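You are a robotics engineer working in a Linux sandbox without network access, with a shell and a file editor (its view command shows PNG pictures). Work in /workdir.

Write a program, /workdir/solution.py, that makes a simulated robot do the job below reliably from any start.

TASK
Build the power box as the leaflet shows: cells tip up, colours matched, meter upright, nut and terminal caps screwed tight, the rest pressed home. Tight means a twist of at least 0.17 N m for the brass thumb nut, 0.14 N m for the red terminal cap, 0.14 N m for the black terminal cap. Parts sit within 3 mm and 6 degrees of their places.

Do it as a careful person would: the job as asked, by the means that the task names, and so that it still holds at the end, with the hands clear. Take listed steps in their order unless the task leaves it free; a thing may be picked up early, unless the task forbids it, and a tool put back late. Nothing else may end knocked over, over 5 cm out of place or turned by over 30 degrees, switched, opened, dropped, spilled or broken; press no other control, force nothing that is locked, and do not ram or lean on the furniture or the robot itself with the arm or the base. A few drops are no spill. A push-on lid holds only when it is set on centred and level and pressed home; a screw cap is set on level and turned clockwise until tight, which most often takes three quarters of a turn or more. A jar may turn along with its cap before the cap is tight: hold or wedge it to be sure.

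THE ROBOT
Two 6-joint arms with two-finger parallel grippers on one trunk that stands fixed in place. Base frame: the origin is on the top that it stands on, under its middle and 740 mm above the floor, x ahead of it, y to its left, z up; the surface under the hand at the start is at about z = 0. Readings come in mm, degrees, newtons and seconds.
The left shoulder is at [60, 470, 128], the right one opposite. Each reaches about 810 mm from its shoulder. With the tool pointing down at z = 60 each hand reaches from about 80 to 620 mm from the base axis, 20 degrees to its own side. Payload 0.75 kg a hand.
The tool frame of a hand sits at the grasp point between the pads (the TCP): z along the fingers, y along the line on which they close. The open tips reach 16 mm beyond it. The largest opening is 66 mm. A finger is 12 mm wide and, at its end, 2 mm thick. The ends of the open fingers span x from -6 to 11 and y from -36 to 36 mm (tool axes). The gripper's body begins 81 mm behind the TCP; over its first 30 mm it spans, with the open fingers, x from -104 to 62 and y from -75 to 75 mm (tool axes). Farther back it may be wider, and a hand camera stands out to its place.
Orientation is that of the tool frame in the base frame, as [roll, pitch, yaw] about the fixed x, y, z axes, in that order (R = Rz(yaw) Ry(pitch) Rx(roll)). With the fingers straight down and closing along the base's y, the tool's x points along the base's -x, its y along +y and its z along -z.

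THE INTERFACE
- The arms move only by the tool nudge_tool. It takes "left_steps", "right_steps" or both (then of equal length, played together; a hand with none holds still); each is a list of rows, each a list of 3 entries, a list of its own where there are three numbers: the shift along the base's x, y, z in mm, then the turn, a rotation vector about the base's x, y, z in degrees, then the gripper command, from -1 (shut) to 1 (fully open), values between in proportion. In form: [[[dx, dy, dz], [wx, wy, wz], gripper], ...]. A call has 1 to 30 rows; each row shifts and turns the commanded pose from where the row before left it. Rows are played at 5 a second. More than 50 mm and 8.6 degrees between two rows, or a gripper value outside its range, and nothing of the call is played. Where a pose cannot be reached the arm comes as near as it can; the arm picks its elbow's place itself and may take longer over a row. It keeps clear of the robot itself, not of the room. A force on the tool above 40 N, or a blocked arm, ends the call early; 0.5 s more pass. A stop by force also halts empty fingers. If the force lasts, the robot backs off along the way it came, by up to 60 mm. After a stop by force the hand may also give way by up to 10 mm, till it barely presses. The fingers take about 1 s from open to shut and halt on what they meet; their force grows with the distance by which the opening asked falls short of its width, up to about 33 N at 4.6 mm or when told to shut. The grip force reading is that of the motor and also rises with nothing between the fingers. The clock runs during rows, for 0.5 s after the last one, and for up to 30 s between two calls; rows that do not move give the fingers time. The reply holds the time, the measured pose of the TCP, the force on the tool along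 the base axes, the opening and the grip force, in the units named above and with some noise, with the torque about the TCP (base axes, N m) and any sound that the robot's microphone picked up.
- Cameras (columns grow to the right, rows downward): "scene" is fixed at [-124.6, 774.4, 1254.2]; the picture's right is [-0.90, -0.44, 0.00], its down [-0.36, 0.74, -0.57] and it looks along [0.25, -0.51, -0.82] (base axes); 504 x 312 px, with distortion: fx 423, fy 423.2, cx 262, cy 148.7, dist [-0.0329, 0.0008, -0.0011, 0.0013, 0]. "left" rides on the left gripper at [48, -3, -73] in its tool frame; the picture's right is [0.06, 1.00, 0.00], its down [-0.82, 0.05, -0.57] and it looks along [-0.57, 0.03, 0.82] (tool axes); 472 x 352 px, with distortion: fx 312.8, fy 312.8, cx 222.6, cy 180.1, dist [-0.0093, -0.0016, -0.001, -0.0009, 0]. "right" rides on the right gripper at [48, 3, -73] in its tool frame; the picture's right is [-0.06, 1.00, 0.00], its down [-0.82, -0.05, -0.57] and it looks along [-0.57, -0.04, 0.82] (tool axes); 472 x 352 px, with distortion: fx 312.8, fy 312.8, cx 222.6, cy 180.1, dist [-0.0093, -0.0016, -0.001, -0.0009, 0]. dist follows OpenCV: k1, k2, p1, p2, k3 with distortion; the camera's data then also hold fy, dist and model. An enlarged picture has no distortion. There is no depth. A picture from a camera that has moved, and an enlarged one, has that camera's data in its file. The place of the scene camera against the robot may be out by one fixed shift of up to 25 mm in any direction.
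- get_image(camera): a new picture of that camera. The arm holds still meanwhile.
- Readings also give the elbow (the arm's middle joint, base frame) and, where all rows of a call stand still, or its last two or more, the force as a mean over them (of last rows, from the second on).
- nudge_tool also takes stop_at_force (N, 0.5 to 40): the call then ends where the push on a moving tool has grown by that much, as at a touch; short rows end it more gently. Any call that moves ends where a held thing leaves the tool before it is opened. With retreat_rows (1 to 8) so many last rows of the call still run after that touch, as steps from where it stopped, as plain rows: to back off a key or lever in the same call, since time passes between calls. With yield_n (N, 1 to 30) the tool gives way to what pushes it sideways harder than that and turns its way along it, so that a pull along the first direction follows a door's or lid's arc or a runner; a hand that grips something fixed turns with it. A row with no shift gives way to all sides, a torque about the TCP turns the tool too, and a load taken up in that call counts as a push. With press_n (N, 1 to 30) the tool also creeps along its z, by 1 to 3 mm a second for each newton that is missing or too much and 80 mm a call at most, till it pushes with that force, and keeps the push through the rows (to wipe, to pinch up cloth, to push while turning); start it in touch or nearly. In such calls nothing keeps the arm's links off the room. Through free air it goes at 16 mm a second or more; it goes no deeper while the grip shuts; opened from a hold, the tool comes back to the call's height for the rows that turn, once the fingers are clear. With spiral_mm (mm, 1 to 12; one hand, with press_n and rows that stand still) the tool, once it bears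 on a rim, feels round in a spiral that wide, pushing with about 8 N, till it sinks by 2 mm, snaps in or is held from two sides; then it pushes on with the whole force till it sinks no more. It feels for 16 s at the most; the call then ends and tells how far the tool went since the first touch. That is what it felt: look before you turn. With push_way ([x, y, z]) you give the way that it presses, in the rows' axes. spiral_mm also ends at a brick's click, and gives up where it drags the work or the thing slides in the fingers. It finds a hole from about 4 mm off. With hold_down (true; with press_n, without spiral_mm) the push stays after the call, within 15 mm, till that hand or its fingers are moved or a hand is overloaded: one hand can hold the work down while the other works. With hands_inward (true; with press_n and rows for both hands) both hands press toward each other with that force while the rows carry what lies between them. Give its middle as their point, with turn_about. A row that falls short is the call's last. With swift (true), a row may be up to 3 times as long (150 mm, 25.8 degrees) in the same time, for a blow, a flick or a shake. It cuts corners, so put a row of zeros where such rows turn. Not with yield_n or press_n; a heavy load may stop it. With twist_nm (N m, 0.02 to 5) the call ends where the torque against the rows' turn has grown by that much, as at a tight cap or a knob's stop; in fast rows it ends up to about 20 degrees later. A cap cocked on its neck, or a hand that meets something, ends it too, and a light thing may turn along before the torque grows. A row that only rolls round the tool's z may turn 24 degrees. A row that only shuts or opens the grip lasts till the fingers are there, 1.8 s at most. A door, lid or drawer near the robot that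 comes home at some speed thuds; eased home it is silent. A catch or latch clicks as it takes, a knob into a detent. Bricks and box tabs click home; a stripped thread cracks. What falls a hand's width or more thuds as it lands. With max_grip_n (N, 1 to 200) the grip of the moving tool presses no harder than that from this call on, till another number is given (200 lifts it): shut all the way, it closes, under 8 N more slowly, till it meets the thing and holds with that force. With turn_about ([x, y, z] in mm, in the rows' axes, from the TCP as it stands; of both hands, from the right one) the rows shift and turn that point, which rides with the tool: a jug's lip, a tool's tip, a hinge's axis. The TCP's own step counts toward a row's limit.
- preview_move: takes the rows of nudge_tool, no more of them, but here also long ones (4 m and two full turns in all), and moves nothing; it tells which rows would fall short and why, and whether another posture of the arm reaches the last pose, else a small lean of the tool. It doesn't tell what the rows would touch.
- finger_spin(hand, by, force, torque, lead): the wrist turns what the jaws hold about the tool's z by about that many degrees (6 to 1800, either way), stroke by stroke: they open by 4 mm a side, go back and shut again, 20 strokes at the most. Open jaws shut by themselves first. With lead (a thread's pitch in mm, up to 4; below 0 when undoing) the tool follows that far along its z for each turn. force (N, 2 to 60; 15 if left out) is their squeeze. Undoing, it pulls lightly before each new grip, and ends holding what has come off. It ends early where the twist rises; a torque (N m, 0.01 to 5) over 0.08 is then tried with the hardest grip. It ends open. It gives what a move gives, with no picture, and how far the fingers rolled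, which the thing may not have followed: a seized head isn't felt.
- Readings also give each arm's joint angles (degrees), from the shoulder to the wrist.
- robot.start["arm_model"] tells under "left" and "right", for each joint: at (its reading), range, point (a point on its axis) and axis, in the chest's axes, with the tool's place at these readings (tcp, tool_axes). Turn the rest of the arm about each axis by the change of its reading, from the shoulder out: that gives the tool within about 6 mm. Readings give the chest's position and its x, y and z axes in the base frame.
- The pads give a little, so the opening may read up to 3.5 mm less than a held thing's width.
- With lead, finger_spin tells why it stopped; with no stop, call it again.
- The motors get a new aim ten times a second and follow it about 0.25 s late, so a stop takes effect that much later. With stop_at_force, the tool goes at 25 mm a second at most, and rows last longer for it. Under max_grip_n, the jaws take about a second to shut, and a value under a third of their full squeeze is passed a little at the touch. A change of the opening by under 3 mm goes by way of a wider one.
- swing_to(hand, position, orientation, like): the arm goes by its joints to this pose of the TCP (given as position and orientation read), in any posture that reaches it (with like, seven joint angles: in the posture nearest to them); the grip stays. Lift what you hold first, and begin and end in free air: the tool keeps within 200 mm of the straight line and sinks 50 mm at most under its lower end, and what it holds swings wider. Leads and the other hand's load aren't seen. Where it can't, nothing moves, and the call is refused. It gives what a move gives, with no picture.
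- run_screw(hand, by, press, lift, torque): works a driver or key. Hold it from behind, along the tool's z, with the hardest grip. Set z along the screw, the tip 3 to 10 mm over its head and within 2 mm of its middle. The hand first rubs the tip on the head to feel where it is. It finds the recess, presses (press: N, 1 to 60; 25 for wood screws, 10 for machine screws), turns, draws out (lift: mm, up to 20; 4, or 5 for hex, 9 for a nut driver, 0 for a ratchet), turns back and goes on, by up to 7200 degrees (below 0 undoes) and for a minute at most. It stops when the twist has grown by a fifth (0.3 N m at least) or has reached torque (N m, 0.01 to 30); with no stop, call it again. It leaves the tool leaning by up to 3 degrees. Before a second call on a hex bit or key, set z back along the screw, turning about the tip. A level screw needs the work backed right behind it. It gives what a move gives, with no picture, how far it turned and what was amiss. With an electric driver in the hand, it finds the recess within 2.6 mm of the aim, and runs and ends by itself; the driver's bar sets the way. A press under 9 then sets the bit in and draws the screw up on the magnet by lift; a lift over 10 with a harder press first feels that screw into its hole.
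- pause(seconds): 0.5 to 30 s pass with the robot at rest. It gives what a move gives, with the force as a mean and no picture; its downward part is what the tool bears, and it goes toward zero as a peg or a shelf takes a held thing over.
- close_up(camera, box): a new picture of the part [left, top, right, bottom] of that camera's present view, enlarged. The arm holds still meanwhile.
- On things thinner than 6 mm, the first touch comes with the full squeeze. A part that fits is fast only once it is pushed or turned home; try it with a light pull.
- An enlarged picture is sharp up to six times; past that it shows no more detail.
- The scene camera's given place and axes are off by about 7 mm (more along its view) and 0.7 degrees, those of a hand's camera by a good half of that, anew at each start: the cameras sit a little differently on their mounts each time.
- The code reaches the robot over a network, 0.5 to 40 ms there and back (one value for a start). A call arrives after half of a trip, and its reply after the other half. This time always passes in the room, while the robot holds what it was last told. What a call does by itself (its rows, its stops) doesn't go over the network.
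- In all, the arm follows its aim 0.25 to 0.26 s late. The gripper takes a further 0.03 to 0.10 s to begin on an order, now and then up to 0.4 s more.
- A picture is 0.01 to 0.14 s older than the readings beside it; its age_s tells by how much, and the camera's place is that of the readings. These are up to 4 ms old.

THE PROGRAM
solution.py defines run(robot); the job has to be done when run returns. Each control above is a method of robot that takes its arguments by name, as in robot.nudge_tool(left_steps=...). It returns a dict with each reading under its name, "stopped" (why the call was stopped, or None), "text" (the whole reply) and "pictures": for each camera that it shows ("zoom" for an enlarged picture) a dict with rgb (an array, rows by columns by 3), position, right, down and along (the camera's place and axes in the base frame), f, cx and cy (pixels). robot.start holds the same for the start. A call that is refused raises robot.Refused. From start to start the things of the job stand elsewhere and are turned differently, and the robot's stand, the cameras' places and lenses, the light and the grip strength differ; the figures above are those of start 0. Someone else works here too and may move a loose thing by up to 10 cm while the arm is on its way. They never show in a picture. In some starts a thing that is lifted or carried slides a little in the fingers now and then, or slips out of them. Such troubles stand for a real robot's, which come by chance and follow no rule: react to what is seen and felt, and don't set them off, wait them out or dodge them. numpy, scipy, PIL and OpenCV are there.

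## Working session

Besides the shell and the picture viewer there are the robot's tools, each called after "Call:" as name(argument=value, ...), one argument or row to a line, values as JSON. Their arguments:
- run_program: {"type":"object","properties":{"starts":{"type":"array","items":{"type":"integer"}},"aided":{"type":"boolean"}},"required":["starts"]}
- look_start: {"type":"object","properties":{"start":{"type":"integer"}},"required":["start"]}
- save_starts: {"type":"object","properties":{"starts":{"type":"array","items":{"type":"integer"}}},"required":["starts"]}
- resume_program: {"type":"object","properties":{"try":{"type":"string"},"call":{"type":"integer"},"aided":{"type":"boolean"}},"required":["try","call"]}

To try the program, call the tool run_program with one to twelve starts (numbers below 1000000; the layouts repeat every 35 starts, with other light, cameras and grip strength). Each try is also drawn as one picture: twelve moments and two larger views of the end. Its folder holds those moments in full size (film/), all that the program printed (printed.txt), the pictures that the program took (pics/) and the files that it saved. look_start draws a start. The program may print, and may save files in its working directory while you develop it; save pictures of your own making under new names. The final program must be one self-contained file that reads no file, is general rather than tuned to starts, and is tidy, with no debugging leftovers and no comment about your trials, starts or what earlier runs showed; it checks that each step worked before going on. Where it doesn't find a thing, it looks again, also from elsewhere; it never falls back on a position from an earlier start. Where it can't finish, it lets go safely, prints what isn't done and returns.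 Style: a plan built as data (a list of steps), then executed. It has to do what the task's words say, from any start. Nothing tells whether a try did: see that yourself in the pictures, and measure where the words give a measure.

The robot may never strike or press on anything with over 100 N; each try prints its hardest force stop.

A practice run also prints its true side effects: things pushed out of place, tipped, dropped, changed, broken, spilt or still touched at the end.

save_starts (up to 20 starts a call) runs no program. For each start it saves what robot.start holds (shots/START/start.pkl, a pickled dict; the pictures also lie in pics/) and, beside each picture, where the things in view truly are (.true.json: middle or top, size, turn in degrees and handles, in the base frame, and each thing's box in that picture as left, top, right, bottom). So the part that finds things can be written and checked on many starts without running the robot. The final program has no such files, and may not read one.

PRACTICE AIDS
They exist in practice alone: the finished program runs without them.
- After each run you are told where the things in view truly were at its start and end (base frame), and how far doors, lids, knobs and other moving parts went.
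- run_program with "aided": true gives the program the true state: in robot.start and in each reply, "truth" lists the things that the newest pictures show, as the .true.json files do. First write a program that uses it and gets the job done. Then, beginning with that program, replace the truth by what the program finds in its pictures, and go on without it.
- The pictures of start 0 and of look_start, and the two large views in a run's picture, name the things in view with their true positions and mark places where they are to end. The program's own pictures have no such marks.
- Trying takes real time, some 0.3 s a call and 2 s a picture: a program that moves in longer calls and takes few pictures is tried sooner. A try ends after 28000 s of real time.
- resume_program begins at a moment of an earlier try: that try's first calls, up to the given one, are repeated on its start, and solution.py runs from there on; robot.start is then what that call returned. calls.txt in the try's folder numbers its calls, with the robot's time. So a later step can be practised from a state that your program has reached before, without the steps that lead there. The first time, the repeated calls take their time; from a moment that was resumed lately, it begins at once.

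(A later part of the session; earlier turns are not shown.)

```bash
cd /workdir && cat build.sh && cat src/head.py src/a_geom.py src/b_shape.py src/c_jaws.py src/c_parts.py
```

```text
#!/bin/bash
# dev build: build.sh tail.py
cd /workdir; cat src/head.py src/x_debug.py src/[a-m]_*.py src/x_truth.py $1 > solution.py; python3 -m py_compile solution.py
import copy
import functools
import itertools
import math
import re
from collections import Counter, namedtuple

import cv2
import numpy as np
from scipy import ndimage
from scipy.optimize import least_squares
from scipy.spatial import cKDTree
from scipy.spatial.transform import Rotation

# ---------------------------------------------------------------- geometry (mm, degrees)

EX, EY, EZ = np.eye(3)


def rx(a):
    c, s = math.cos(math.radians(a)), math.sin(math.radians(a))
    return np.array([[1, 0, 0], [0, c, -s], [0, s, c]])


def ry(a):
    c, s = math.cos(math.radians(a)), math.sin(math.radians(a))
    return np.array([[c, 0, s], [0, 1, 0], [-s, 0, c]])


def rz(a):
    c, s = math.cos(math.radians(a)), math.sin(math.radians(a))
    return np.array([[c, -s, 0], [s, c, 0], [0, 0, 1]])


def rot(vector):
    return cv2.Rodrigues(np.radians(np.asarray(vector, float)))[0]


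def rotvec(R):
    return Rotation.from_matrix(R[:3, :3]).as_rotvec(degrees=True)


def pose(R=None, p=(0, 0, 0)):
    T = np.eye(4)
    if R is not None:
        T[:3, :3] = R
    T[:3, 3] = p
    return T


def nudge(change):
    """The pose given by a shift and a rotation vector."""
    return pose(rot(change[3:]), change[:3])


def shift(x=0.0, y=0.0, z=0.0):
    return pose(p=(x, y, z))


def inv(T):
    return pose(T[:3, :3].T, -T[:3, :3].T @ T[:3, 3])


def apply(T, points):
    return np.asarray(points, float) @ T[:3, :3].T + T[:3, 3]


def norm(v):
    return np.sqrt(np.sum(np.square(v), axis=-1))


def unit(v):
    v = np.asarray(v, float)
    return v / (norm(v)[..., None] + 1e-12)


def wrap(a, period=360.0):
    return (a + period / 2) % period - period / 2


def heading(v):
    return math.degrees(math.atan2(v[1], v[0]))


def angle(a, b):
    return math.degrees(math.acos(np.clip(unit(a) @ unit(b), -1, 1)))


def swing(a, b):
    """The smallest rotation that takes direction a to direction b."""
    return rot(unit(np.cross(a, b)) * angle(a, b))


def about(R, point):
    """The motion that turns everything by R about a point."""
    return pose(R, point - R @ point)


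def blend(A, B, t):
    return pose(rot(t * rotvec(B[:3, :3] @ A[:3, :3].T)) @ A[:3, :3], (1 - t) * A[:3, 3] + t * B[:3, 3])


def gap(A, B):
    """Shift and turn that lead from pose A to pose B."""
    return B[:3, 3] - A[:3, 3], rotvec(B[:3, :3] @ A[:3, :3].T)


# ---------------------------------------------------------------- arm kinematics

HANDS = ("left", "right")
SENSE = {"left": np.array([-1, 1, 1, -1, 1, -1]), "right": np.ones(6)}
SHOULDER = {"left": np.array([60.0, 470.0, 127.8]), "right": np.array([60.0, -470.0, 127.8])}
UPPER_ARM, ELBOW_BEND, FOREARM, HAND_LENGTH = 305.7, 11.27, 300.0, 199.4
JOINT_LOW = np.array([-135, -45, 32, -150, 14, -168.0])
JOINT_HIGH = np.array([135, 64, 166, 150, 121, 168.0])
DOWN = ry(180)
HAND_BALLS = np.array([(0, 32, -12, 16), (0, -32, -12, 16), (0, 24, -69, 42), (0, -24, -69, 42), (-102, 0, -138, 27),
                       (0, 0, -180, 61)])
TRUNK_POSTS = np.array([(65, 470, 32, 118), (65, -470, 32, 118), (-24, 0, 83, 59), (-54, 0, 600, 21)])


def links(hand, q):
    """Elbow, wrist and tool pose at the given joint angles."""
    R = rz(q[0])
    elbow = SHOULDER[hand] + R @ ry(q[1] + ELBOW_BEND)[:, 2] * UPPER_ARM
    R = R @ ry(q[1] + q[2])
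    wrist = elbow + R[:, 2] * FOREARM
    R = R @ rz(q[3]) @ ry(q[4]) @ rz(q[5])
    return elbow, wrist, pose(R, wrist + R[:, 2] * HAND_LENGTH)


def fk(hand, q):
    return links(hand, q)[2]


def ik(hand, T):
    """Joint angles for one tool pose or an array of them; out of reach, the elbow comes out straight."""
    w = T[..., :3, 3] - HAND_LENGTH * T[..., :3, 2] - SHOULDER[hand]
    reach = norm(w)
    inner = np.arccos(np.clip((UPPER_ARM ** 2 + reach ** 2 - FOREARM ** 2) / (2 * UPPER_ARM * reach), -1, 1))
    bend = np.arccos(np.clip((reach ** 2 - UPPER_ARM ** 2 - FOREARM ** 2) / (2 * UPPER_ARM * FOREARM), -1, 1))
    waist, upper = np.arctan2(w[..., 1], w[..., 0]), np.arccos(w[..., 2] / reach) - inner
    c, s, cf, sf = (f(a)[..., None] for a in (waist, upper + bend) for f in (np.cos, np.sin))
    out, y = c * T[..., 0, :3] + s * T[..., 1, :3], c * T[..., 1, :3] - s * T[..., 0, :3]
    x, z = cf * out - sf * T[..., 2, :3], sf * out + cf * T[..., 2, :3]
    wrist = np.arctan2(y[..., 2], x[..., 2]), np.arccos(np.clip(z[..., 2], -1, 1)), np.arctan2(z[..., 1], -z[..., 0])
    return np.degrees(np.stack([waist, upper, bend, *wrist], -1)) + [0, -ELBOW_BEND, ELBOW_BEND, 0, 0, 0]


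def trunk_room(tools):
    """How far tool poses keep from what the robot guards as its own body."""
    balls = HAND_BALLS[:, :3] @ tools[..., :3, :3].swapaxes(-1, -2) + tools[..., None, :3, 3]
    ways = np.maximum(balls[..., None, :] - TRUNK_POSTS[:, :3], [-np.inf, -np.inf, 0])
    return (norm(ways) - HAND_BALLS[:, 3:] - TRUNK_POSTS[:, 3]).min((-1, -2))


# ---------------------------------------------------------------- shapes made of upright prisms

Prism = namedtuple("Prism", "round x y a b z0 z1 colour bevel holes")


def box(x, y, length, width, z0=0, z1=0, colour=None, bevel=0.0, holes=()):
    return Prism(False, x, y, length / 2, width / 2, z0, z1, colour, bevel, holes)


def disc(x, y, diameter, z0=0, z1=0, colour=None, bevel=0.0, holes=()):
    return Prism(True, x, y, diameter / 2, diameter / 2, z0, z1, colour, bevel, holes)


class Shape:
    """A solid that can be hit by rays, measured against points and asked for its edges."""

    def __init__(self, *prisms):
        self.prisms = prisms
        self.owners = [i for i, p in enumerate(prisms) for _ in p.holes]
        outlines = list(prisms) + [h for p in prisms for h in p.holes]
        self.round = np.array([p.round for p in outlines])
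        self.plan = np.array([(p.x, p.y, p.a, p.b) for p in outlines], float)
        self.heights = np.array([(p.z0, p.z1) for p in prisms], float)
        self.colours = np.array([p.colour or (np.nan,) * 3 for p in prisms], float)
        self.low = np.min([(p.x - p.a, p.y - p.b, p.z0) for p in prisms], axis=0)
        self.high = np.max([(p.x + p.a, p.y + p.b, p.z1) for p in prisms], axis=0)
        self.middle, self.radius = (self.low + self.high) / 2, norm(self.high - self.low) / 2
        self.corners = np.array(list(itertools.product(*zip(self.low, self.high))))
        self.samples = {}

    def placed(self, x, y, z):
        """Its prisms at another place, without their holes."""
        return [p._replace(x=p.x + x, y=p.y + y, z0=p.z0 + z, z1=p.z1 + z, holes=()) for p in self.prisms]

    def cast(self, eye, rays):
        """For each ray the depth of its first hit, the prism hit, and whether on a flat end."""
        rays = np.where(np.abs(rays) < 1e-9, 1e-9, rays).T
        enter = np.empty((len(self.plan), rays.shape[1]))
        leave = np.empty_like(enter)
        x, y, a, b = (self.plan[~self.round] - [eye[0], eye[1], 0, 0]).T[:, :, None]
        tx, ty, wx, wy = x / rays[0], y / rays[1], a / np.abs(rays[0]), b / np.abs(rays[1])
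        enter[~self.round], leave[~self.round] = np.maximum(tx - wx, ty - wy), np.minimum(tx + wx, ty + wy)
        x, y, a, b = (self.plan[self.round] - [eye[0], eye[1], 0, 0]).T[:, :, None]
        flat = rays[0] ** 2 + rays[1] ** 2
        t = (x * rays[0] + y * rays[1]) / flat
        w = t * t - (x * x + y * y - a * a) / flat
        w = np.where(w > 0, np.sqrt(np.abs(w)), -1.0)
        enter[self.round], leave[self.round] = t - w, t + w
        n = len(self.prisms)
        tz = (self.heights.mean(1) - eye[2])[:, None] / rays[2]
        wz = np.diff(self.heights) / 2 / np.abs(rays[2])
        near, far = np.maximum(enter[:n], tz - wz), np.minimum(leave[:n], tz + wz)
        for hole, i in enumerate(self.owners, n):
            near[i] = np.where((enter[hole] <= near[i]) & (near[i] < leave[hole]), leave[hole], near[i])
        near[(near > far) | (near < 0)] = np.inf
        hit, each = near.argmin(0), np.arange(rays.shape[1])
        return near[hit, each], hit, near[hit, each] == (tz - wz)[hit, each]

    def distance(self, points):
        """Distance of each point from the solid, holes ignored; below 0 inside."""
        n = len(self.prisms)
        x, y, a, b = self.plan[:n].T[:, :, None]
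        dx, dy = np.abs(points[:, 0] - x), np.abs(points[:, 1] - y)
        square = np.hypot(np.maximum(dx - a, 0), np.maximum(dy - b, 0)) + np.minimum(np.maximum(dx - a, dy - b), 0)
        side = np.where(self.round[:n, None], np.hypot(dx, dy) - a, square)
        up = np.abs(points[:, 2] - self.heights.mean(1)[:, None]) - np.diff(self.heights) / 2
        return (np.hypot(np.maximum(side, 0), np.maximum(up, 0)) + np.minimum(np.maximum(side, up), 0)).min(0)

    def cloud(self):
        """Points on the tops and walls, close enough together to keep a finger out."""
        points = []
        for p in (p for p in self.prisms if p.z1 - p.z0 > 0.5):
            step = 5.0 if max(p.a, p.b) < 45 else 9.0
            xs, ys = (np.linspace(-half, half, int(2 * half / step) + 2) for half in (p.a, p.b))
            top = np.array(list(itertools.product(xs, ys)))
            rim = top[(np.abs(top) > [p.a - 0.01, p.b - 0.01]).any(1)]
            if p.round:
                rim = np.array([rz(a)[:2, 0] for a in np.linspace(0, 360, int(p.a) + 5, endpoint=False)]) * p.a
                top = np.vstack([rim, top[norm(top) < p.a - 2]])
            layers = [(top, p.z1)] + [(rim, z) for z in np.arange(p.z1 - 2 * step, p.z0 - 0.1, -2 * step)]
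            points += [np.column_stack([flat + [p.x, p.y], np.full(len(flat), z)]) for flat, z in layers]
        return np.concatenate(points)

    def creases(self, spacing):
        """Points on all rims and corners: place, direction, the two face normals and the bevel."""
        if spacing not in self.samples:
            rows = []

            def line(start, way, length, n1, n2, bevel):
                count = max(2, int(length / spacing + 0.37))
                rows.extend([*(start + way * length * (i + 1) / (count + 1)), *way, *n1, *n2, bevel]
                            for i in range(count))

            for p in self.prisms:
                ends = [(p.z1, EZ)] + ([(p.z0, -EZ)] if p.z1 - p.z0 > 1.5 else [])
                for o, out in [(p, 1)] + [(h, -1) for h in p.holes]:
                    c = np.array([o.x, o.y, 0.0])
                    if o.round:
                        count = max(10, int(2 * math.pi * o.a / spacing + 0.37))
                        for (z, up), i in itertools.product(ends, range(count)):
                            n, t, _ = rz(360 * i / count).T
                            rows.append([*(c + n * o.a + EZ * z), *t, *(n * out), *up, o.bevel])
                        continue
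                    for n, t, a, b in ((EX, EY, o.a, o.b), (EY, -EX, o.b, o.a), (-EX, -EY, o.a, o.b), (-EY, EX, o.b, o.a)):
                        for z, up in ends:
                            line(c + n * a - t * b + EZ * z, t, 2 * b, n * out, up, o.bevel)
                        if p.z1 - p.z0 > 4:
                            line(c + n * a + t * b + EZ * p.z0, EZ, p.z1 - p.z0, n * out, t * out, o.bevel)
            self.samples[spacing] = np.array(rows)
        return self.samples[spacing]

    def edges(self, eye, spacing):
        """Edge points as seen from the eye: place just outside, place on the bevel, direction."""
        rows = self.creases(spacing)
        sharp, way, n1, n2, bevel = rows[:, :3], rows[:, 3:6], rows[:, 6:9], rows[:, 9:12], rows[:, 12:]
        front1, front2 = np.sum((eye - sharp) * n1, 1) > 0, np.sum((eye - sharp) * n2, 1) > 0
        out = unit(np.cross(way, eye - sharp))
        out *= np.sign(np.sum(out * (n1 + n2), 1))[:, None]
        out = np.where((front1 & front2)[:, None], unit(n1 + n2), out)
        seen = front1 | front2
        found = [((sharp + 0.02 * (n1 + n2))[seen], (sharp + bevel * (out - n1 - n2))[seen], way[seen])]
        for p in self.prisms:
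            away = math.hypot(eye[0] - p.x, eye[1] - p.y)
            if p.round and p.z1 - p.z0 > 3 and away > p.a * 1.05:
                count = max(2, int((p.z1 - p.z0) / spacing + 0.37))
                axis = np.array([p.x, p.y, 0]) + np.linspace(p.z0, p.z1, count + 2)[1:-1, None] * EZ
                for side in (1, -1):
                    turn = heading(eye - axis[0]) + side * math.degrees(math.acos(p.a / away))
                    out = rz(turn)[:, 0]
                    found.append((axis + out * (p.a + 0.02), axis + out * p.a, np.tile(EZ, (count, 1))))
        return [np.concatenate(column) for column in zip(*found)]


# ---------------------------------------------------------------- the gripper, in its tool frame

WIDEST, TIP = 66.0, 16.0
PAD = np.array([2.5, 0, 11])    # where the fingers press
SIGHT = unit(PAD - [48, 0, -73])  # the way from the camera to there


class Jaws:
    """The two fingers at some opening, as their own camera sees them."""

    middle, radius = np.zeros(3), 50.0

    def __init__(self, opening):
        pad = opening / 2 - 0.1
        self.front, self.back, self.outer = np.array([[8.5, pad, TIP], [-1.5, pad, TIP], [8.5, pad + 1.6, TIP]])
        self.outer_way, self.back_way = np.array([0.189, 0.472, -1]), np.array([-0.363, 0.101, -1])

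    def rims(self):
        """Points on the fingers' outline, its direction there and the step of tone across it."""
        points, ways = [], []
        for a, b, count in ((self.outer + 30 * self.outer_way, self.outer, 30), (self.outer, self.front, 2),
                            (self.front, self.back, 14), (self.back, self.back + 45 * self.back_way, 30)):
            line, way = np.linspace(a, b, count + 2)[1:-1], np.tile(unit(b - a), (count, 1))
            points += [line, line * [1, -1, 1]]
            ways += [way, way * [-1, 1, -1]]
        points = np.concatenate(points)
        return points, np.concatenate(ways), np.tile([1.0, 0.2, 0.3], (len(points), 1))

    def hulls(self):
        """The corners of each finger."""
        corners = np.array([(x, y, TIP - depth) for depth in (0, 62)
                            for x, y in itertools.product(*zip((self.outer + depth * self.outer_way)[:2],
                                                               (self.back + depth * self.back_way)[:2]))])
        return corners, corners * [1, -1, 1]


def gripper_distance(points, opening):
    """Roughly how far points of the tool frame are from the gripper; below 0 inside."""
    def most(*values):
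        return functools.reduce(np.maximum, values)

    x, y, back = points[..., 0], np.abs(points[..., 1]), TIP - points[..., 2]
    out = y - opening / 2
    finger = most(-back, back - 90, x - 9 - 0.19 * back, np.minimum(-6 - x, -2 - 0.37 * back - x) * 0.95,
                  np.abs(x) - 25, -out, (out - 2.2 - 0.48 * back) * 0.9, out - 29)
    rail = most(84 - back, back - 130, np.abs(x) - 22, y - 78)
    bracket = most(95 - back, back - 165, -106 - x, x, y - 30)
    camera = most(86 - back, back - 125, -x, x - 64, y - 25)
    wrist = most(97 - back, back - 255, np.abs(x) - 42, y - 48)
    return -most(-finger, -rail, -bracket, -camera, -wrist)


BODY_CORNERS = np.array([(x, y * side, z) for side in (-1, 1) for x, y, z in (
    (-106, 30, -79), (-106, 30, -149), (64, 25, -70), (64, 25, -109), (22, 78, -68), (-22, 78, -68),
    (42, 48, -239), (-42, 48, -239))], float)
TIP_CORNERS = np.array([(-2.5, 0, TIP), (8.5, 0, TIP)])


# ---------------------------------------------------------------- the kit (origin of each part: middle of its underside)

WOOD, CARD, WHITE, GREY, BLACK = (165, 132, 92), (175, 165, 130), (220, 215, 200), (150, 147, 140), (38, 37, 35)
RED, BLUE, YELLOW, GREEN, OLIVE = (175, 42, 36), (45, 88, 175), (200, 165, 32), (40, 130, 75), (74, 85, 50)
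ORANGE, COPPER, BRASS, SMOKE = (210, 108, 42), (130, 68, 32), (130, 98, 20), (105, 98, 78)

THREAD_PITCH = 1.0
CELL_PLACES = [(x, y) for x in (-51, -77, -25) for y in (27, -27)]
FUSE_PLACES = {"red": (6, RED), "blue": (27, BLUE), "yellow": (48, YELLOW)}

BASE = Shape(
    box(0, 0, 210, 122, 0, 12, BLACK, 1.5), box(0, 0, 192, 102, 12, 20, GREY, 1.5),
    *[disc(x, y, 25.3, 20, 37.5, BLACK, 0, [disc(x, y, 19.2)]) for x, y in CELL_PLACES],
    *[disc(x, 0, 6, 20, top, None, 1) for x, top in ((-81, 97), (-51, 106), (-21, 97))],
    *[box(x, -27, 12, 33, 20, 32, colour, 0, [box(x, -27, 4, 25)]) for x, colour in FUSE_PLACES.values()],
    *[box(x, 26, 25, 25, 20, 32, BLACK, 0, [box(x, 26, 17, 17)]) for x in (11, 44)],
    box(80, 0, 13, 59, 20, 32, BLACK, 0, [box(80, 0, 5, 51)]))
HOOD = Shape(
    box(0, 0, 200, 110, 0, 100, SMOKE, 0, [box(0, 0, 194, 104)]),
    box(0, 0, 200, 110, 100, 104, OLIVE, 0, [disc(74, y, 29.3) for y in (-28, 28)]),
    disc(36, 0, 6, 104, 116, None, 0.8), disc(-70, -30, 22, 104, 107, RED, 0.3), disc(-70, 30, 22, 104, 107, BLACK, 0.3),
    *[disc(-70, y, 6, 107, 119, BRASS, 1) for y in (-30, 30)],
    box(0, 0, 12, 80, 123, 136, BLACK, 2), *[box(0, y, 10, 10, 104, 123, BLACK, 1) for y in (-35, 35)])
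LID = Shape(*HOOD.prisms[1:])
TRAY = Shape(
    box(0, 0, 194, 184, 0, 5, CARD),
    *[disc(x, y, 25.3, 5, 22.5, GREY, 0, [disc(x, y, 20)]) for x in (-23, -73) for y in (-20, 25, 70)],
    *[box(56, y, 33, 12.5, 5, 17, GREY, 0, [box(56, y, 25, 4)]) for y in (-4.5, 32.5, 69.5)],
    box(48.5, -64, 59, 13.5, 5, 17, GREY, 0, [box(48.5, -64, 51, 5)]))
CELL = Shape(disc(0, 0, 18, 0, 54, GREEN), disc(0, 0, 18, 54, 63, WHITE), disc(0, 0, 18, 63, 64, GREEN, 0.8),
             disc(0, 0, 8.6, 64, 65, None))
PLATE = Shape(box(0, 0, 80, 60, 0, 8, ORANGE, 0.3, [disc(x, 0, 7.4) for x in (-30, 0, 30)]),
              *[box(0, y, 68.5, 8.2, 8, 8.1, COPPER) for y in (-22, 22)])
NUT = Shape(disc(0, 0, 25, 5, 15, BRASS, 0.5, [disc(0, 0, 7)]), disc(0, 0, 14, 0, 5, BRASS, 0, [disc(0, 0, 7)]))
WIDER_NUT = Shape(disc(0, 0, 29.6, 5, 16, BRASS, 0, [disc(0, 0, 8.8)]), disc(0, 0, 16, 0, 5, BRASS))
RELAY = Shape(box(0, 0, 25, 25, 10, 36, BLACK, 1.6), box(0, 0, 16, 16, 0, 10, None, 0.5),
              box(0, 0, 16.8, 16.8, 36, 36.1, WHITE, 0, [box(0, 0, 14.2, 14.2)]))
CHARGER = Shape(box(0, 0, 10.6, 66.2, 11.5, 55, GREY, 0.6), box(0, 0, 3.8, 50, 0, 11.5, GREEN, 0.3),
                *[box(0, 6.27 * i, 16, 1.8, 13, 55, GREY) for i in range(-5, 6)])
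KNOB = Shape(disc(0, 0, 22, 1.2, 16.3, ORANGE, 0.3), *[disc(0, 0, 18.8, z, z + 0.1, ORANGE) for z in (17.9, 0)])
METER = Shape(disc(0, 0, 36, 13.5, 26, WHITE, 1.2), disc(0, 0, 28, 0, 13.5, None, 0.5),
              disc(0, 0, 31.8, 26, 26.1, BLACK, 0, [box(0, 8.5, 40, 30)]))
DIAL = Shape(*METER.prisms, *[disc(*rz(-17)[:2, 1] * r - [0, 6.5], 1.2, 26, 26.2, RED) for r in range(17)],
             *[disc(*rz(a)[:2, 1] * r - [0, 6.5], 1.0, 26, 26.1, BLACK) for a in range(-48, 49, 12) for r in (15, 16, 17)])
OUTLET = Shape(disc(0, 0, 36, 13.5, 26, BLUE, 1.2), disc(0, 0, 28, 0, 13.5, None, 0.5),
               *[box(0, y, 14.6, 5.9, 26, 26.1, WHITE) for y in (-4.7, 4.7)],
               *[box(0, y, 12.6, 3.8, 26.1, 26.2, BLACK) for y in (-4.7, 4.7)])


def fuse_shape(colour):
    return Shape(box(0, 0, 9, 29, 12, 33, colour, 1), box(0, 0, 3, 24, 0, 12, None))


def cap_shape(colour):
    return Shape(disc(0, 0, 24.6, 2, 18, colour, 0.3), *[disc(0, 0, 20.5, z, z + 0.1, colour) for z in (19.9, 0)])
```

```bash
cd /workdir && cat src/g_kinds.py src/h_bench.py src/i_route.py src/m_plan.py
```

```text
# ---------------------------------------------------------------- how the parts can be held and laid down

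Grip = namedtuple("Grip", "axis width point cost")
Grasps = namedtuple("Grasps", "poses widths costs")

ROUND = 15
UPRIGHT, OVERTURNED, ON_FACE, ON_BACK, ON_LEFT, ON_RIGHT = np.eye(3), ry(180), ry(90), ry(-90), rx(90), rx(-90)


class Kind:
    """A sort of part. Patches of the colours in marks give it away, and it looks the same after a turn by period.
    It may be found upright or as in falls, also raised to its perches. A dial is its shape with the marks on its face."""

    def __init__(self, name, shape, marks, period=360, grips=(), falls=(), perches=(), dial=None):
        self.name, self.shape, self.marks, self.period, self.grips = name, shape, marks, period, grips
        self.rests, self.perches = [UPRIGHT, *falls], perches
        self.stands = [R for R in self.rests if R is not OVERTURNED and not (R is UPRIGHT and shape is CHARGER)]
        self.round, self.dial = shape.prisms[0].round, dial

    def resting(self, R, x, y, floor=0.0):
        """The pose with the part's middle over a place and its lowest point on the floor."""
        middle = R @ self.shape.middle
        return pose(R, (x - middle[0], y - middle[1], floor - (self.shape.corners @ R[2]).min()))

    def grasps(self):
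        """Tool poses in the part's frame, in families whose members differ by the part's symmetry."""
        poses, widths, costs = [], [], []
        for grip in self.grips:
            first = -EZ if abs(grip.axis[2]) < 0.5 else EX
            turns = range(0, self.period, 15) if self.round else (0,)
            sides = (1,) if self.round or (self.period < 360 and abs(grip.axis[2]) < 0.5) else (1, -1)
            for turn, side, lean, (bite, extra) in itertools.product(turns, sides, (-4, 4, *range(0, 360, 9)),
                                                                     ((5, 0), (2, 3), (-0.5, 7))):
                y, z = grip.axis * side, rot(grip.axis * lean) @ first
                poses.append(pose(rz(turn)) @ pose(np.column_stack([np.cross(y, z), y, z]), grip.point) @ shift(-PAD[0], 0, bite - TIP))
                widths.append(grip.width)
                costs.append(grip.cost + extra)
        spins = np.array([pose(rz(a)) for a in range(0, 360, self.period)])
        return Grasps(spins @ np.array(poses)[:, None], np.array(widths), np.array(costs))


def across(axis, width, *heights, cost=0.0):
    """Grips on the part's axis at some heights, the best first."""
    return [Grip(axis, width, EZ * z, cost + rank) for rank, z in enumerate(heights)]


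NEUTRAL = (BLACK, WHITE)
KINDS = {kind.name: kind for kind in (
    Kind("base", BASE, []),
    Kind("tray", TRAY, [(CARD,)]),
    Kind("hood", HOOD, [(OLIVE,)], 360, across(EX, 12, 127)),
    Kind("cell", CELL, [(GREEN, OLIVE)], ROUND, across(EY, 18, 51, 56, 60), falls=[ON_FACE]),
    Kind("plate", PLATE, [(ORANGE,)], 180, across(EY, 60, 6.5), perches=[10]),
    Kind("nut", NUT, [(YELLOW,)], ROUND, across(EY, 25, 10.5), falls=[ON_FACE, OVERTURNED]),
    Kind("wider nut", WIDER_NUT, [(YELLOW,)], ROUND),
    *[Kind(f"{name} fuse", fuse_shape(colour), [(colour,)], 180,
           across(EX, 9, 23, 27) + across(EY, 29, 23, 27, cost=1) + across(EZ, 33, 16.5, cost=5),
           falls=[ON_FACE, ON_LEFT, OVERTURNED]) for name, (_, colour) in FUSE_PLACES.items()],
    Kind("relay", RELAY, [NEUTRAL, (BLACK,)], 90, across(EY, 25, 24, 29), falls=[ON_FACE, OVERTURNED]),
    Kind("charger", CHARGER, [(GREEN, OLIVE), NEUTRAL], 180,
         [Grip(EX, 16, np.array([0, y, 42]), abs(y) / 10) for y in (0, -14, 14)]
         + [Grip(EZ, 55, np.array([0, y, 27.5]), abs(y) / 10) for y in (0, -14, 14)],
         falls=[ON_FACE, ON_LEFT, OVERTURNED]),
    Kind("knob", KNOB, [(ORANGE,)], ROUND, across(EY, 22, 10.5), falls=[ON_FACE]),
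    Kind("outlet", OUTLET, [(BLUE,)], 180, across(EY, 36, 21), falls=[ON_FACE, OVERTURNED], dial=OUTLET),
    Kind("meter", METER, [NEUTRAL], 360, across(EY, 36, 21), falls=[ON_FACE, OVERTURNED], dial=DIAL),
    Kind("red cap", cap_shape(RED), [(RED,)], ROUND, across(EY, 24, 10), falls=[ON_FACE]),
    Kind("black cap", cap_shape(BLACK), [NEUTRAL, (BLACK,)], ROUND, across(EY, 24, 10), falls=[ON_FACE]))}


class Thing:
    """One part. Once it is built in, its pose is relative to what carries it. Plain means that its pose is beyond doubt."""

    def __init__(self, kind, T, score=1.0):
        self.kind, self.shape, self.own, self.carrier, self.score, self.plain = kind, kind.shape, T, None, score, False

    @property
    def T(self):
        return self.own if self.carrier is None else self.carrier.T @ self.own

    @T.setter
    def T(self, T):
        if self.carrier is None:
            self.own = T
        else:
            self.carrier.T = T @ inv(self.own)

    @property
    def middle(self):
        return apply(self.T, self.shape.middle)


# ---------------------------------------------------------------- what stands on the table, and moving among it

ROBOT_BODY = np.concatenate([
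    Shape(disc(0, 0, 104, 0, 30), disc(0, 0, 80, 30, 70), disc(-10, 0, 60, 70, 250), disc(-40, 0, 70, 250, 500)).cloud[::3],
    *[Shape(disc(x, y, 200, 0, 20), disc(x, y, 130, 20, 150)).cloud[::2] for x, y, _ in SHOULDER.values()]])


class Bench:
    def __init__(self, arms):
        self.arms, self.things = arms, []
        self.clutter, self.doubtful = np.zeros((0, 3)), np.zeros((0, 3))
        self.low, self.high = np.array([-120.0, -570.0]), np.array([700.0, 700.0])

    def named(self, name):
        return [thing for thing in self.things if thing.kind.name == name]

    def standing(self, *without):
        held = [arm.held for arm in self.arms if arm.held]
        return [thing for thing in self.things if thing not in without and thing not in held and thing.carrier not in held]

    def bodies(self, *without):
        return [(thing.shape, thing.T) for thing in self.standing(*without)]

    def cloud(self, *without):
        clouds = [apply(T, shape.cloud) for shape, T in self.bodies(*without)]
        return np.concatenate([ROBOT_BODY, self.clutter, *clouds]).astype(np.float32)

    def clear_around(self, thing, margin):
        """Forgets the unknown clutter next to a part, which is most likely the part itself."""
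        level = self.clutter * [1, 1, 0] + thing.middle * EZ
        self.clutter = self.clutter[thing.shape.distance(apply(inv(thing.T), level)) > margin]

    def elbow_room(self, thing):
        return norm(self.cloud(thing) - thing.middle - 15 * EZ).min()

    def floors(self, view, pixel):
        """The heights at which a part that shows at a pixel may rest, the likeliest first."""
        eye, ray, place = view.camera[:3, 3], view.rays([pixel]), view.on_level(pixel, 20)
        large = [(shape, T) for shape, T in self.bodies() if shape.radius > 45 and shape is not TRAY]
        top = eye[2] + render(large, eye, ray)[0][0] * ray[0, 2]
        for tray in self.named("tray"):
            edge, holder = TRAY.distance(apply(inv(tray.T), [[*place[:2], tray.T[2, 3] + z] for z in (2.5, 16)]))
            if edge < 0:
                return [5] if holder > 4 else [5, 20]
        return [0] if top < 0 else [0, 20, 35] if top < 40 else [0, top]

    def uneven(self, place):
        return any(shape.distance(apply(inv(T), [place]))[0] < 35 for shape, T in self.bodies() if shape in (TRAY, BASE))

    def indoors(self, points):
        """How far points keep from the walls."""
        return np.minimum(points[..., :2] - self.low, self.high - points[..., :2]).min(-1)

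    def room(self, cloud, tool, opening, load=None):
        """The least distance, up to 30 mm, between the gripper with its load (shape, hold) and the cloud."""
        lowest = lowest_point(tool, load)
        near = cloud[(cloud[:, 2] > lowest - 30) & (np.abs(cloud[:, 0] - tool[0, 3]) < 240)
                     & (np.abs(cloud[:, 1] - tool[1, 3]) < 240)]
        local = apply(inv(tool), near)
        room = gripper_distance(local, opening).min(initial=30.0)
        if load:
            local = apply(inv(load[1]), local)
            room = load[0].distance(local[norm(local - load[0].middle) < load[0].radius + 30]).min(initial=room)
        return room

    def arm_room(self, cloud, arm, q):
        elbow, wrist, _ = links(arm.hand, q)
        tool, high = arm.tool_at(q), cloud[cloud[:, 2] > wrist[2] - 75]
        along = np.clip((high - wrist) @ unit(elbow - wrist), 0, FOREARM)
        forearm = norm(high - wrist - np.outer(along, unit(elbow - wrist))).min(initial=99.0) - 45
        walls, floor = self.indoors(apply(tool, BODY_CORNERS)).min(), lowest_point(tool, arm.load) + 5
        return min(self.room(cloud, tool, max(arm.opening, arm.grip), arm.load), forearm, walls, floor, trunk_room(tool))

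    def travel(self, arm, goal, rest=0, first=()):
        """Takes the arm to a joint position, over whatever stands in the way."""
        for other in self.arms:
            if other is not arm and not other.parked and goal is not arm.home:
                self.travel(other, other.home)
        cloud, start = self.cloud(), first[-1] if len(first) else arm.q
        ends = [(arm.tool_at(q), self.arm_room(cloud, arm, q)) for q in (arm.q, goal)]
        choices = []
        for swerve, level in itertools.product((0, 20, 40), (0, 70, 100, 130, 160, 190, 230, 290)):
            up, down = [start, *raised(arm, start, level)], [goal, *raised(arm, goal, level)]
            detour = [(up[-1] + down[-1]) / 2 + np.eye(6)[0] * swerve * arm.side] if swerve else []
            stations = [*first, *up[1:], *detour, *down[::-1]]
            aims = np.vstack([arm.q, arm.timetable(stations), goal])
            slack = np.inf
            for q in np.vstack([(aims[:-2] + aims[1:-1] + aims[2:]) / 3, (aims[:-2] + aims[1:-1]) / 2]):
                tool = arm.tool_at(q)
                need = min(18, *(room - 4 + 0.3 * norm(tool[:2, 3] - T[:2, 3]) for T, room in ends))
                slack = min(slack, self.arm_room(cloud, arm, q) - need)
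                if slack < -14:
                    break
            choices.append((slack - swerve / 10, stations))
            if slack >= 0:
                break
        slack, stations = max(choices, key=lambda choice: choice[0])
        LOG("  travel", arm.hand, goal, "level", level, swerve, "slack", slack)  #DBG
        if slack < -14:
            raise Failed(f"no free way for the {arm.hand} arm")
        arm.parked = False
        arm.follow(stations, 0.6 if arm.held else 1.0, rest)
        arm.parked = goal is arm.home

    def hover(self, arm, tool, least):
        """The nearest pose, at least so far from a tool pose, that is well clear of everything:
        over it with a load, and else behind it."""
        cloud, way = self.cloud(), EZ if arm.held else -tool[:3, 2]
        poses = [shift(*(way * distance)) @ tool for distance in np.arange(least, least + 130, 10)]
        poses = poses[:1] + [T for T in poses[1:] if arm.leeway(arm.joints_for(T)) > -4]
        return max(poses, key=lambda T: min(self.room(cloud, T, max(arm.opening * bool(arm.held), arm.grip), arm.load), 10))


def lowest_point(tool, load=None):
    points = [TIP_CORNERS, BODY_CORNERS] + ([apply(load[1], load[0].corners)] if load else [])
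    return (np.concatenate(points) @ tool[2, :3]).min() + tool[2, 3]


def raised(arm, q, level):
    """Joint positions that lift the tool from q till its lowest point is at a level, leaning it if need be."""
    tool, stations = arm.tool_at(q), []
    height = level - lowest_point(tool, arm.load)
    outward = arm.outward(tool[:3, 3])
    leans = np.array([about(rot(outward * lean), tool[:3, 3]) @ tool for lean in sorted(range(-30, 60, 3), key=abs)])
    for up in np.linspace(0, height, int(height / 45) + 2)[1:] if height > 3 else ():
        options = arm.joints_for(shift(z=up) @ leans)
        stations += list(options[(arm.leeway(options) > -4) & (np.abs(options - q).max(1) < 90)][:1])
    return stations


# ---------------------------------------------------------------- choosing hands, grasps and places to change grip

Leg = namedtuple("Leg", "cost arm pick width target release last", defaults=[None] * 6)

LEG_COST = 25.0


class Stop:
    """A pose of a part, with the cost of each grasp of it for each arm. Care tells how much accuracy counts there."""

    def __init__(self, bench, thing, T, care, opening, toll=0.0):
        self.bench, self.thing, self.T, self.opening = bench, thing, T, opening
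        self.grasps, self.checked = thing.kind.grasps, set()
        up = self.grasps.poses[..., :3, :].swapaxes(-1, -2) @ T[2, :3]
        height = up[..., 3] + T[2, 3] - min(apply(T, thing.shape.corners)[:, 2].min(), 0)
        tips, body = (height + (up[..., :3] @ corners.T).min(-1) for corners in (TIP_CORNERS, BODY_CORNERS))
        tips -= np.abs(up[..., 1]) * (self.grasps.widths[:, None] + opening) / 2
        some = (np.abs(up[..., 1]) < 0.55) & (up[..., 2] < -0.42) & (tips > 0.3) & (body > 8)
        tools = T @ self.grasps.poses[some]
        lean, slant = (np.degrees(np.arccos(np.clip(-tools[:, 2, :3] @ way, -1, 1))) for way in (EZ, SIGHT))
        walls = bench.indoors(tools[:, None, :3, 3] + BODY_CORNERS @ tools[:, :3, :3].swapaxes(1, 2)).min(1)
        trunk = trunk_room(tools)
        toll = (toll + care * (lean ** 2 / 300 + np.maximum(slant - 50, 0) ** 2 / 150) + 30 * tools[:, 2, 1] ** 2
                + np.maximum(25 - trunk, 0) ** 2 / 15)
        self.costs = np.full((2, *some.shape), np.inf, np.float32)
        for costs, arm in zip(self.costs, bench.arms):
            q = arm.joints_for(tools)
            left = np.minimum(arm.leeway(q), arm.leeway(arm.joints_for(shift(z=45) @ tools)) + 2)
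            stretch = 1 / np.sin(np.radians(np.clip(q[:, 2] - ELBOW_BEND, 1, 90))) - 1
            cost = (toll + 7 * care * stretch + np.maximum(10 - left, 0) ** 2 / 25 + np.maximum(35 - q[:, 4], 0) / 5
                    + np.abs(q[:, 5]) / 60)
            costs[some] = np.where((left > 0) & (walls > 10) & (trunk > -4), cost, np.inf)
        self.best = self.costs.min(-1)

    def check(self, family, cloud):
        """Adds the cost of tight room to a family of grasps; tells whether that was still to do."""
        if family in self.checked:
            return False
        self.checked.add(family)
        opening = min(self.grasps.widths[family] + self.opening, WIDEST)
        for spin in np.flatnonzero(np.isfinite(self.costs[:, family]).any(0)):
            room = self.bench.room(cloud, self.T @ self.grasps.poses[family, spin], opening)
            self.costs[:, family, spin] += 30 / (1 + room) if room > 0 else 30 - 25 * room if room > -3 else np.inf
        self.best[:, family] = self.costs[:, family].min(-1)
        return True

    def grasp(self, hand, family):
        return self.grasps.poses[family, self.costs[hand, family].argmin()]


def free_places(bench, thing):
    """Some well spread places on the table with room around them."""
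    grid = np.stack(np.meshgrid(np.arange(100, 480, 15.0), np.arange(-400, 401, 15.0)), -1).reshape(-1, 2)
    room = cKDTree(np.vstack([bench.cloud(thing), bench.doubtful])[:, :2]).query(grid)[0] - norm(thing.shape.high[:2])
    wishes = [thing.middle[:2], (190, 0), *[(x, y * side) for side in (1, -1)
                                            for x, y in ((150, 90), (300, 130), (170, 220), (360, 330))]]
    best = {np.argmax(np.minimum(room, 65) - norm(grid - wish) / 4 - 1000 * (room < 15)) for wish in wishes}
    return [(grid[i], room[i]) for i in best if room[i] >= 15]


def places_aside(bench, thing, crowded):
    """A few poses to which a thing could be moved to make room around a crowded one, the best first."""
    block = Shape(box(0, 0, *2 * thing.shape.high[:2], 0, thing.shape.high[2]))

    def room(T, points):
        return block.distance(apply(inv(T), points * [1, 1, 0] + thing.middle * EZ))

    others = np.vstack([bench.cloud(thing), bench.doubtful[room(thing.T, bench.doubtful) > 35]])
    others, freed = others[room(thing.T, others) < 240], apply(crowded.T, crowded.shape.cloud)
    choices = []
    for way, turn in itertools.product(square(0, 8, 18).reshape(-1, 2), (0, -15, 15)):
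        T = shift(*way) @ about(rz(turn), thing.middle) @ thing.T
        T[2, 3] -= apply(T, thing.shape.corners)[:, 2].min()
        free, gained = min(room(T, others).min(), 25), min(room(T, freed).min(), 70)
        if free > 8 and gained > room(thing.T, freed).min() + 12:
            choices.append((gained + free - norm(way) / 10 - abs(turn) / 10, T))
    return [T for _, T in sorted(choices, key=lambda choice: -choice[0])[:40:5]]


def next_leg(bench, thing, goal, shunned=(), without=()):
    """The first carry of the cheapest way to a goal pose. Shunned are the arms and tool poses of picks that failed."""
    kind, cloud = thing.kind, bench.cloud(thing, *without)

    def search(stops, most):
        stops = [start, end, *stops]
        while True:
            table = np.array([stop.best for stop in stops]).reshape(len(stops), -1)
            carry = LEG_COST + np.tile(kind.grasps.costs, 2) + np.repeat([3.0 * arm.parked for arm in bench.arms],
                                                                        len(kind.grasps.costs))
            cost, routes = np.where(np.arange(len(stops)) == 0, 0.0, np.inf), [[] for _ in stops]
            for _ in range(most):
                lifted = cost[:, None] + table
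                laid = lifted.min(0) + carry + table
                sources, ways = lifted.argmin(0), laid.argmin(1)
                routes = [routes[sources[way]] + [(sources[way], way, to)] if laid[to, way] < cost[to] else routes[to]
                          for to, way in enumerate(ways)]
                cost = np.minimum(cost, laid.min(1))
            route = [(stops[a], *divmod(way, len(kind.grasps.costs)), stops[b]) for a, way, b in routes[1]]
            if not any([stop.check(family, cloud) for a, _, family, b in route for stop in (a, b)]):
                return cost[1], route

    start, end = Stop(bench, thing, thing.T, 1, 10), Stop(bench, thing, goal, 3, 3)
    for arm, tool in shunned:
        alike = np.einsum("...ij,ij", (thing.T @ kind.grasps.poses)[..., :3, :3], tool[:3, :3]) > 2.8
        start.costs[bench.arms.index(arm)] += 12 * alike
        start.best = start.costs.min(-1)
    cost, route = search([], 1)
    if cost > 2 * LEG_COST + 25:
        stops = []
        for (place, room), R in itertools.product(free_places(bench, thing), kind.stands):
            toll = 60 / room + 20 * (kind.round and R is not UPRIGHT)
            for yaw in range(0, kind.period if R is UPRIGHT else 360, 30):
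                stops.append(Stop(bench, thing, kind.resting(rz(yaw) @ R, *place), 1, 12, toll))
        cost, route = search(stops, 4)
    LOG("route", kind.name, "%.0f" % cost, [(HANDS[h], PS(a.T @ a.grasp(h, f)), PS(b.T @ b.grasp(h, f))) for a, h, f, b in route])  #DBG
    DBG["route"] = cost, route  #DBG
    if not route:
        return Leg(np.inf)
    _, hand, family, target = route[0]
    return Leg(cost, bench.arms[hand], start.grasp(hand, family), kind.grasps.widths[family], target.T,
               target.grasp(hand, family), target is end)


# ---------------------------------------------------------------- the plan

# Each part goes onto the base or the hood, at a place in that one's frame, by a guided way of some depth.
# It snaps home, or is screwed on by about so many turns up to a twist in N m, or just sits there.
Step = namedtuple("Step", "part onto place depth snaps turns twist", defaults=(False, 0, 0.0))

PLAN = [
    *[Step("cell", "base", (x, y, 20), 17.5) for x, y in CELL_PLACES],
    Step("plate", "base", (-51, 0, 85), 21),
    Step("nut", "base", (-51, 0, 93), 13, turns=6, twist=0.17),
    *[Step(f"{name} fuse", "base", (x, -27, 21), 11, snaps=True) for name, (x, _) in FUSE_PLACES.items()],
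    *[Step("relay", "base", (x, 26, 22), 10, snaps=True) for x in (11, 44)],
    Step("charger", "base", (80, 0, 20), 12, snaps=True),
    Step("hood", "base", (0, 0, 12), 8, snaps=True),
    Step("knob", "hood", (36, 0, 104), 12, snaps=True),
    Step("outlet", "hood", (74, -28, 90), 14, snaps=True),
    Step("meter", "hood", (74, 28, 90), 14, snaps=True),
    Step("red cap", "hood", (-70, -30, 107), 12, turns=4, twist=0.14),
    Step("black cap", "hood", (-70, 30, 107), 12, turns=4, twist=0.14),
]
```

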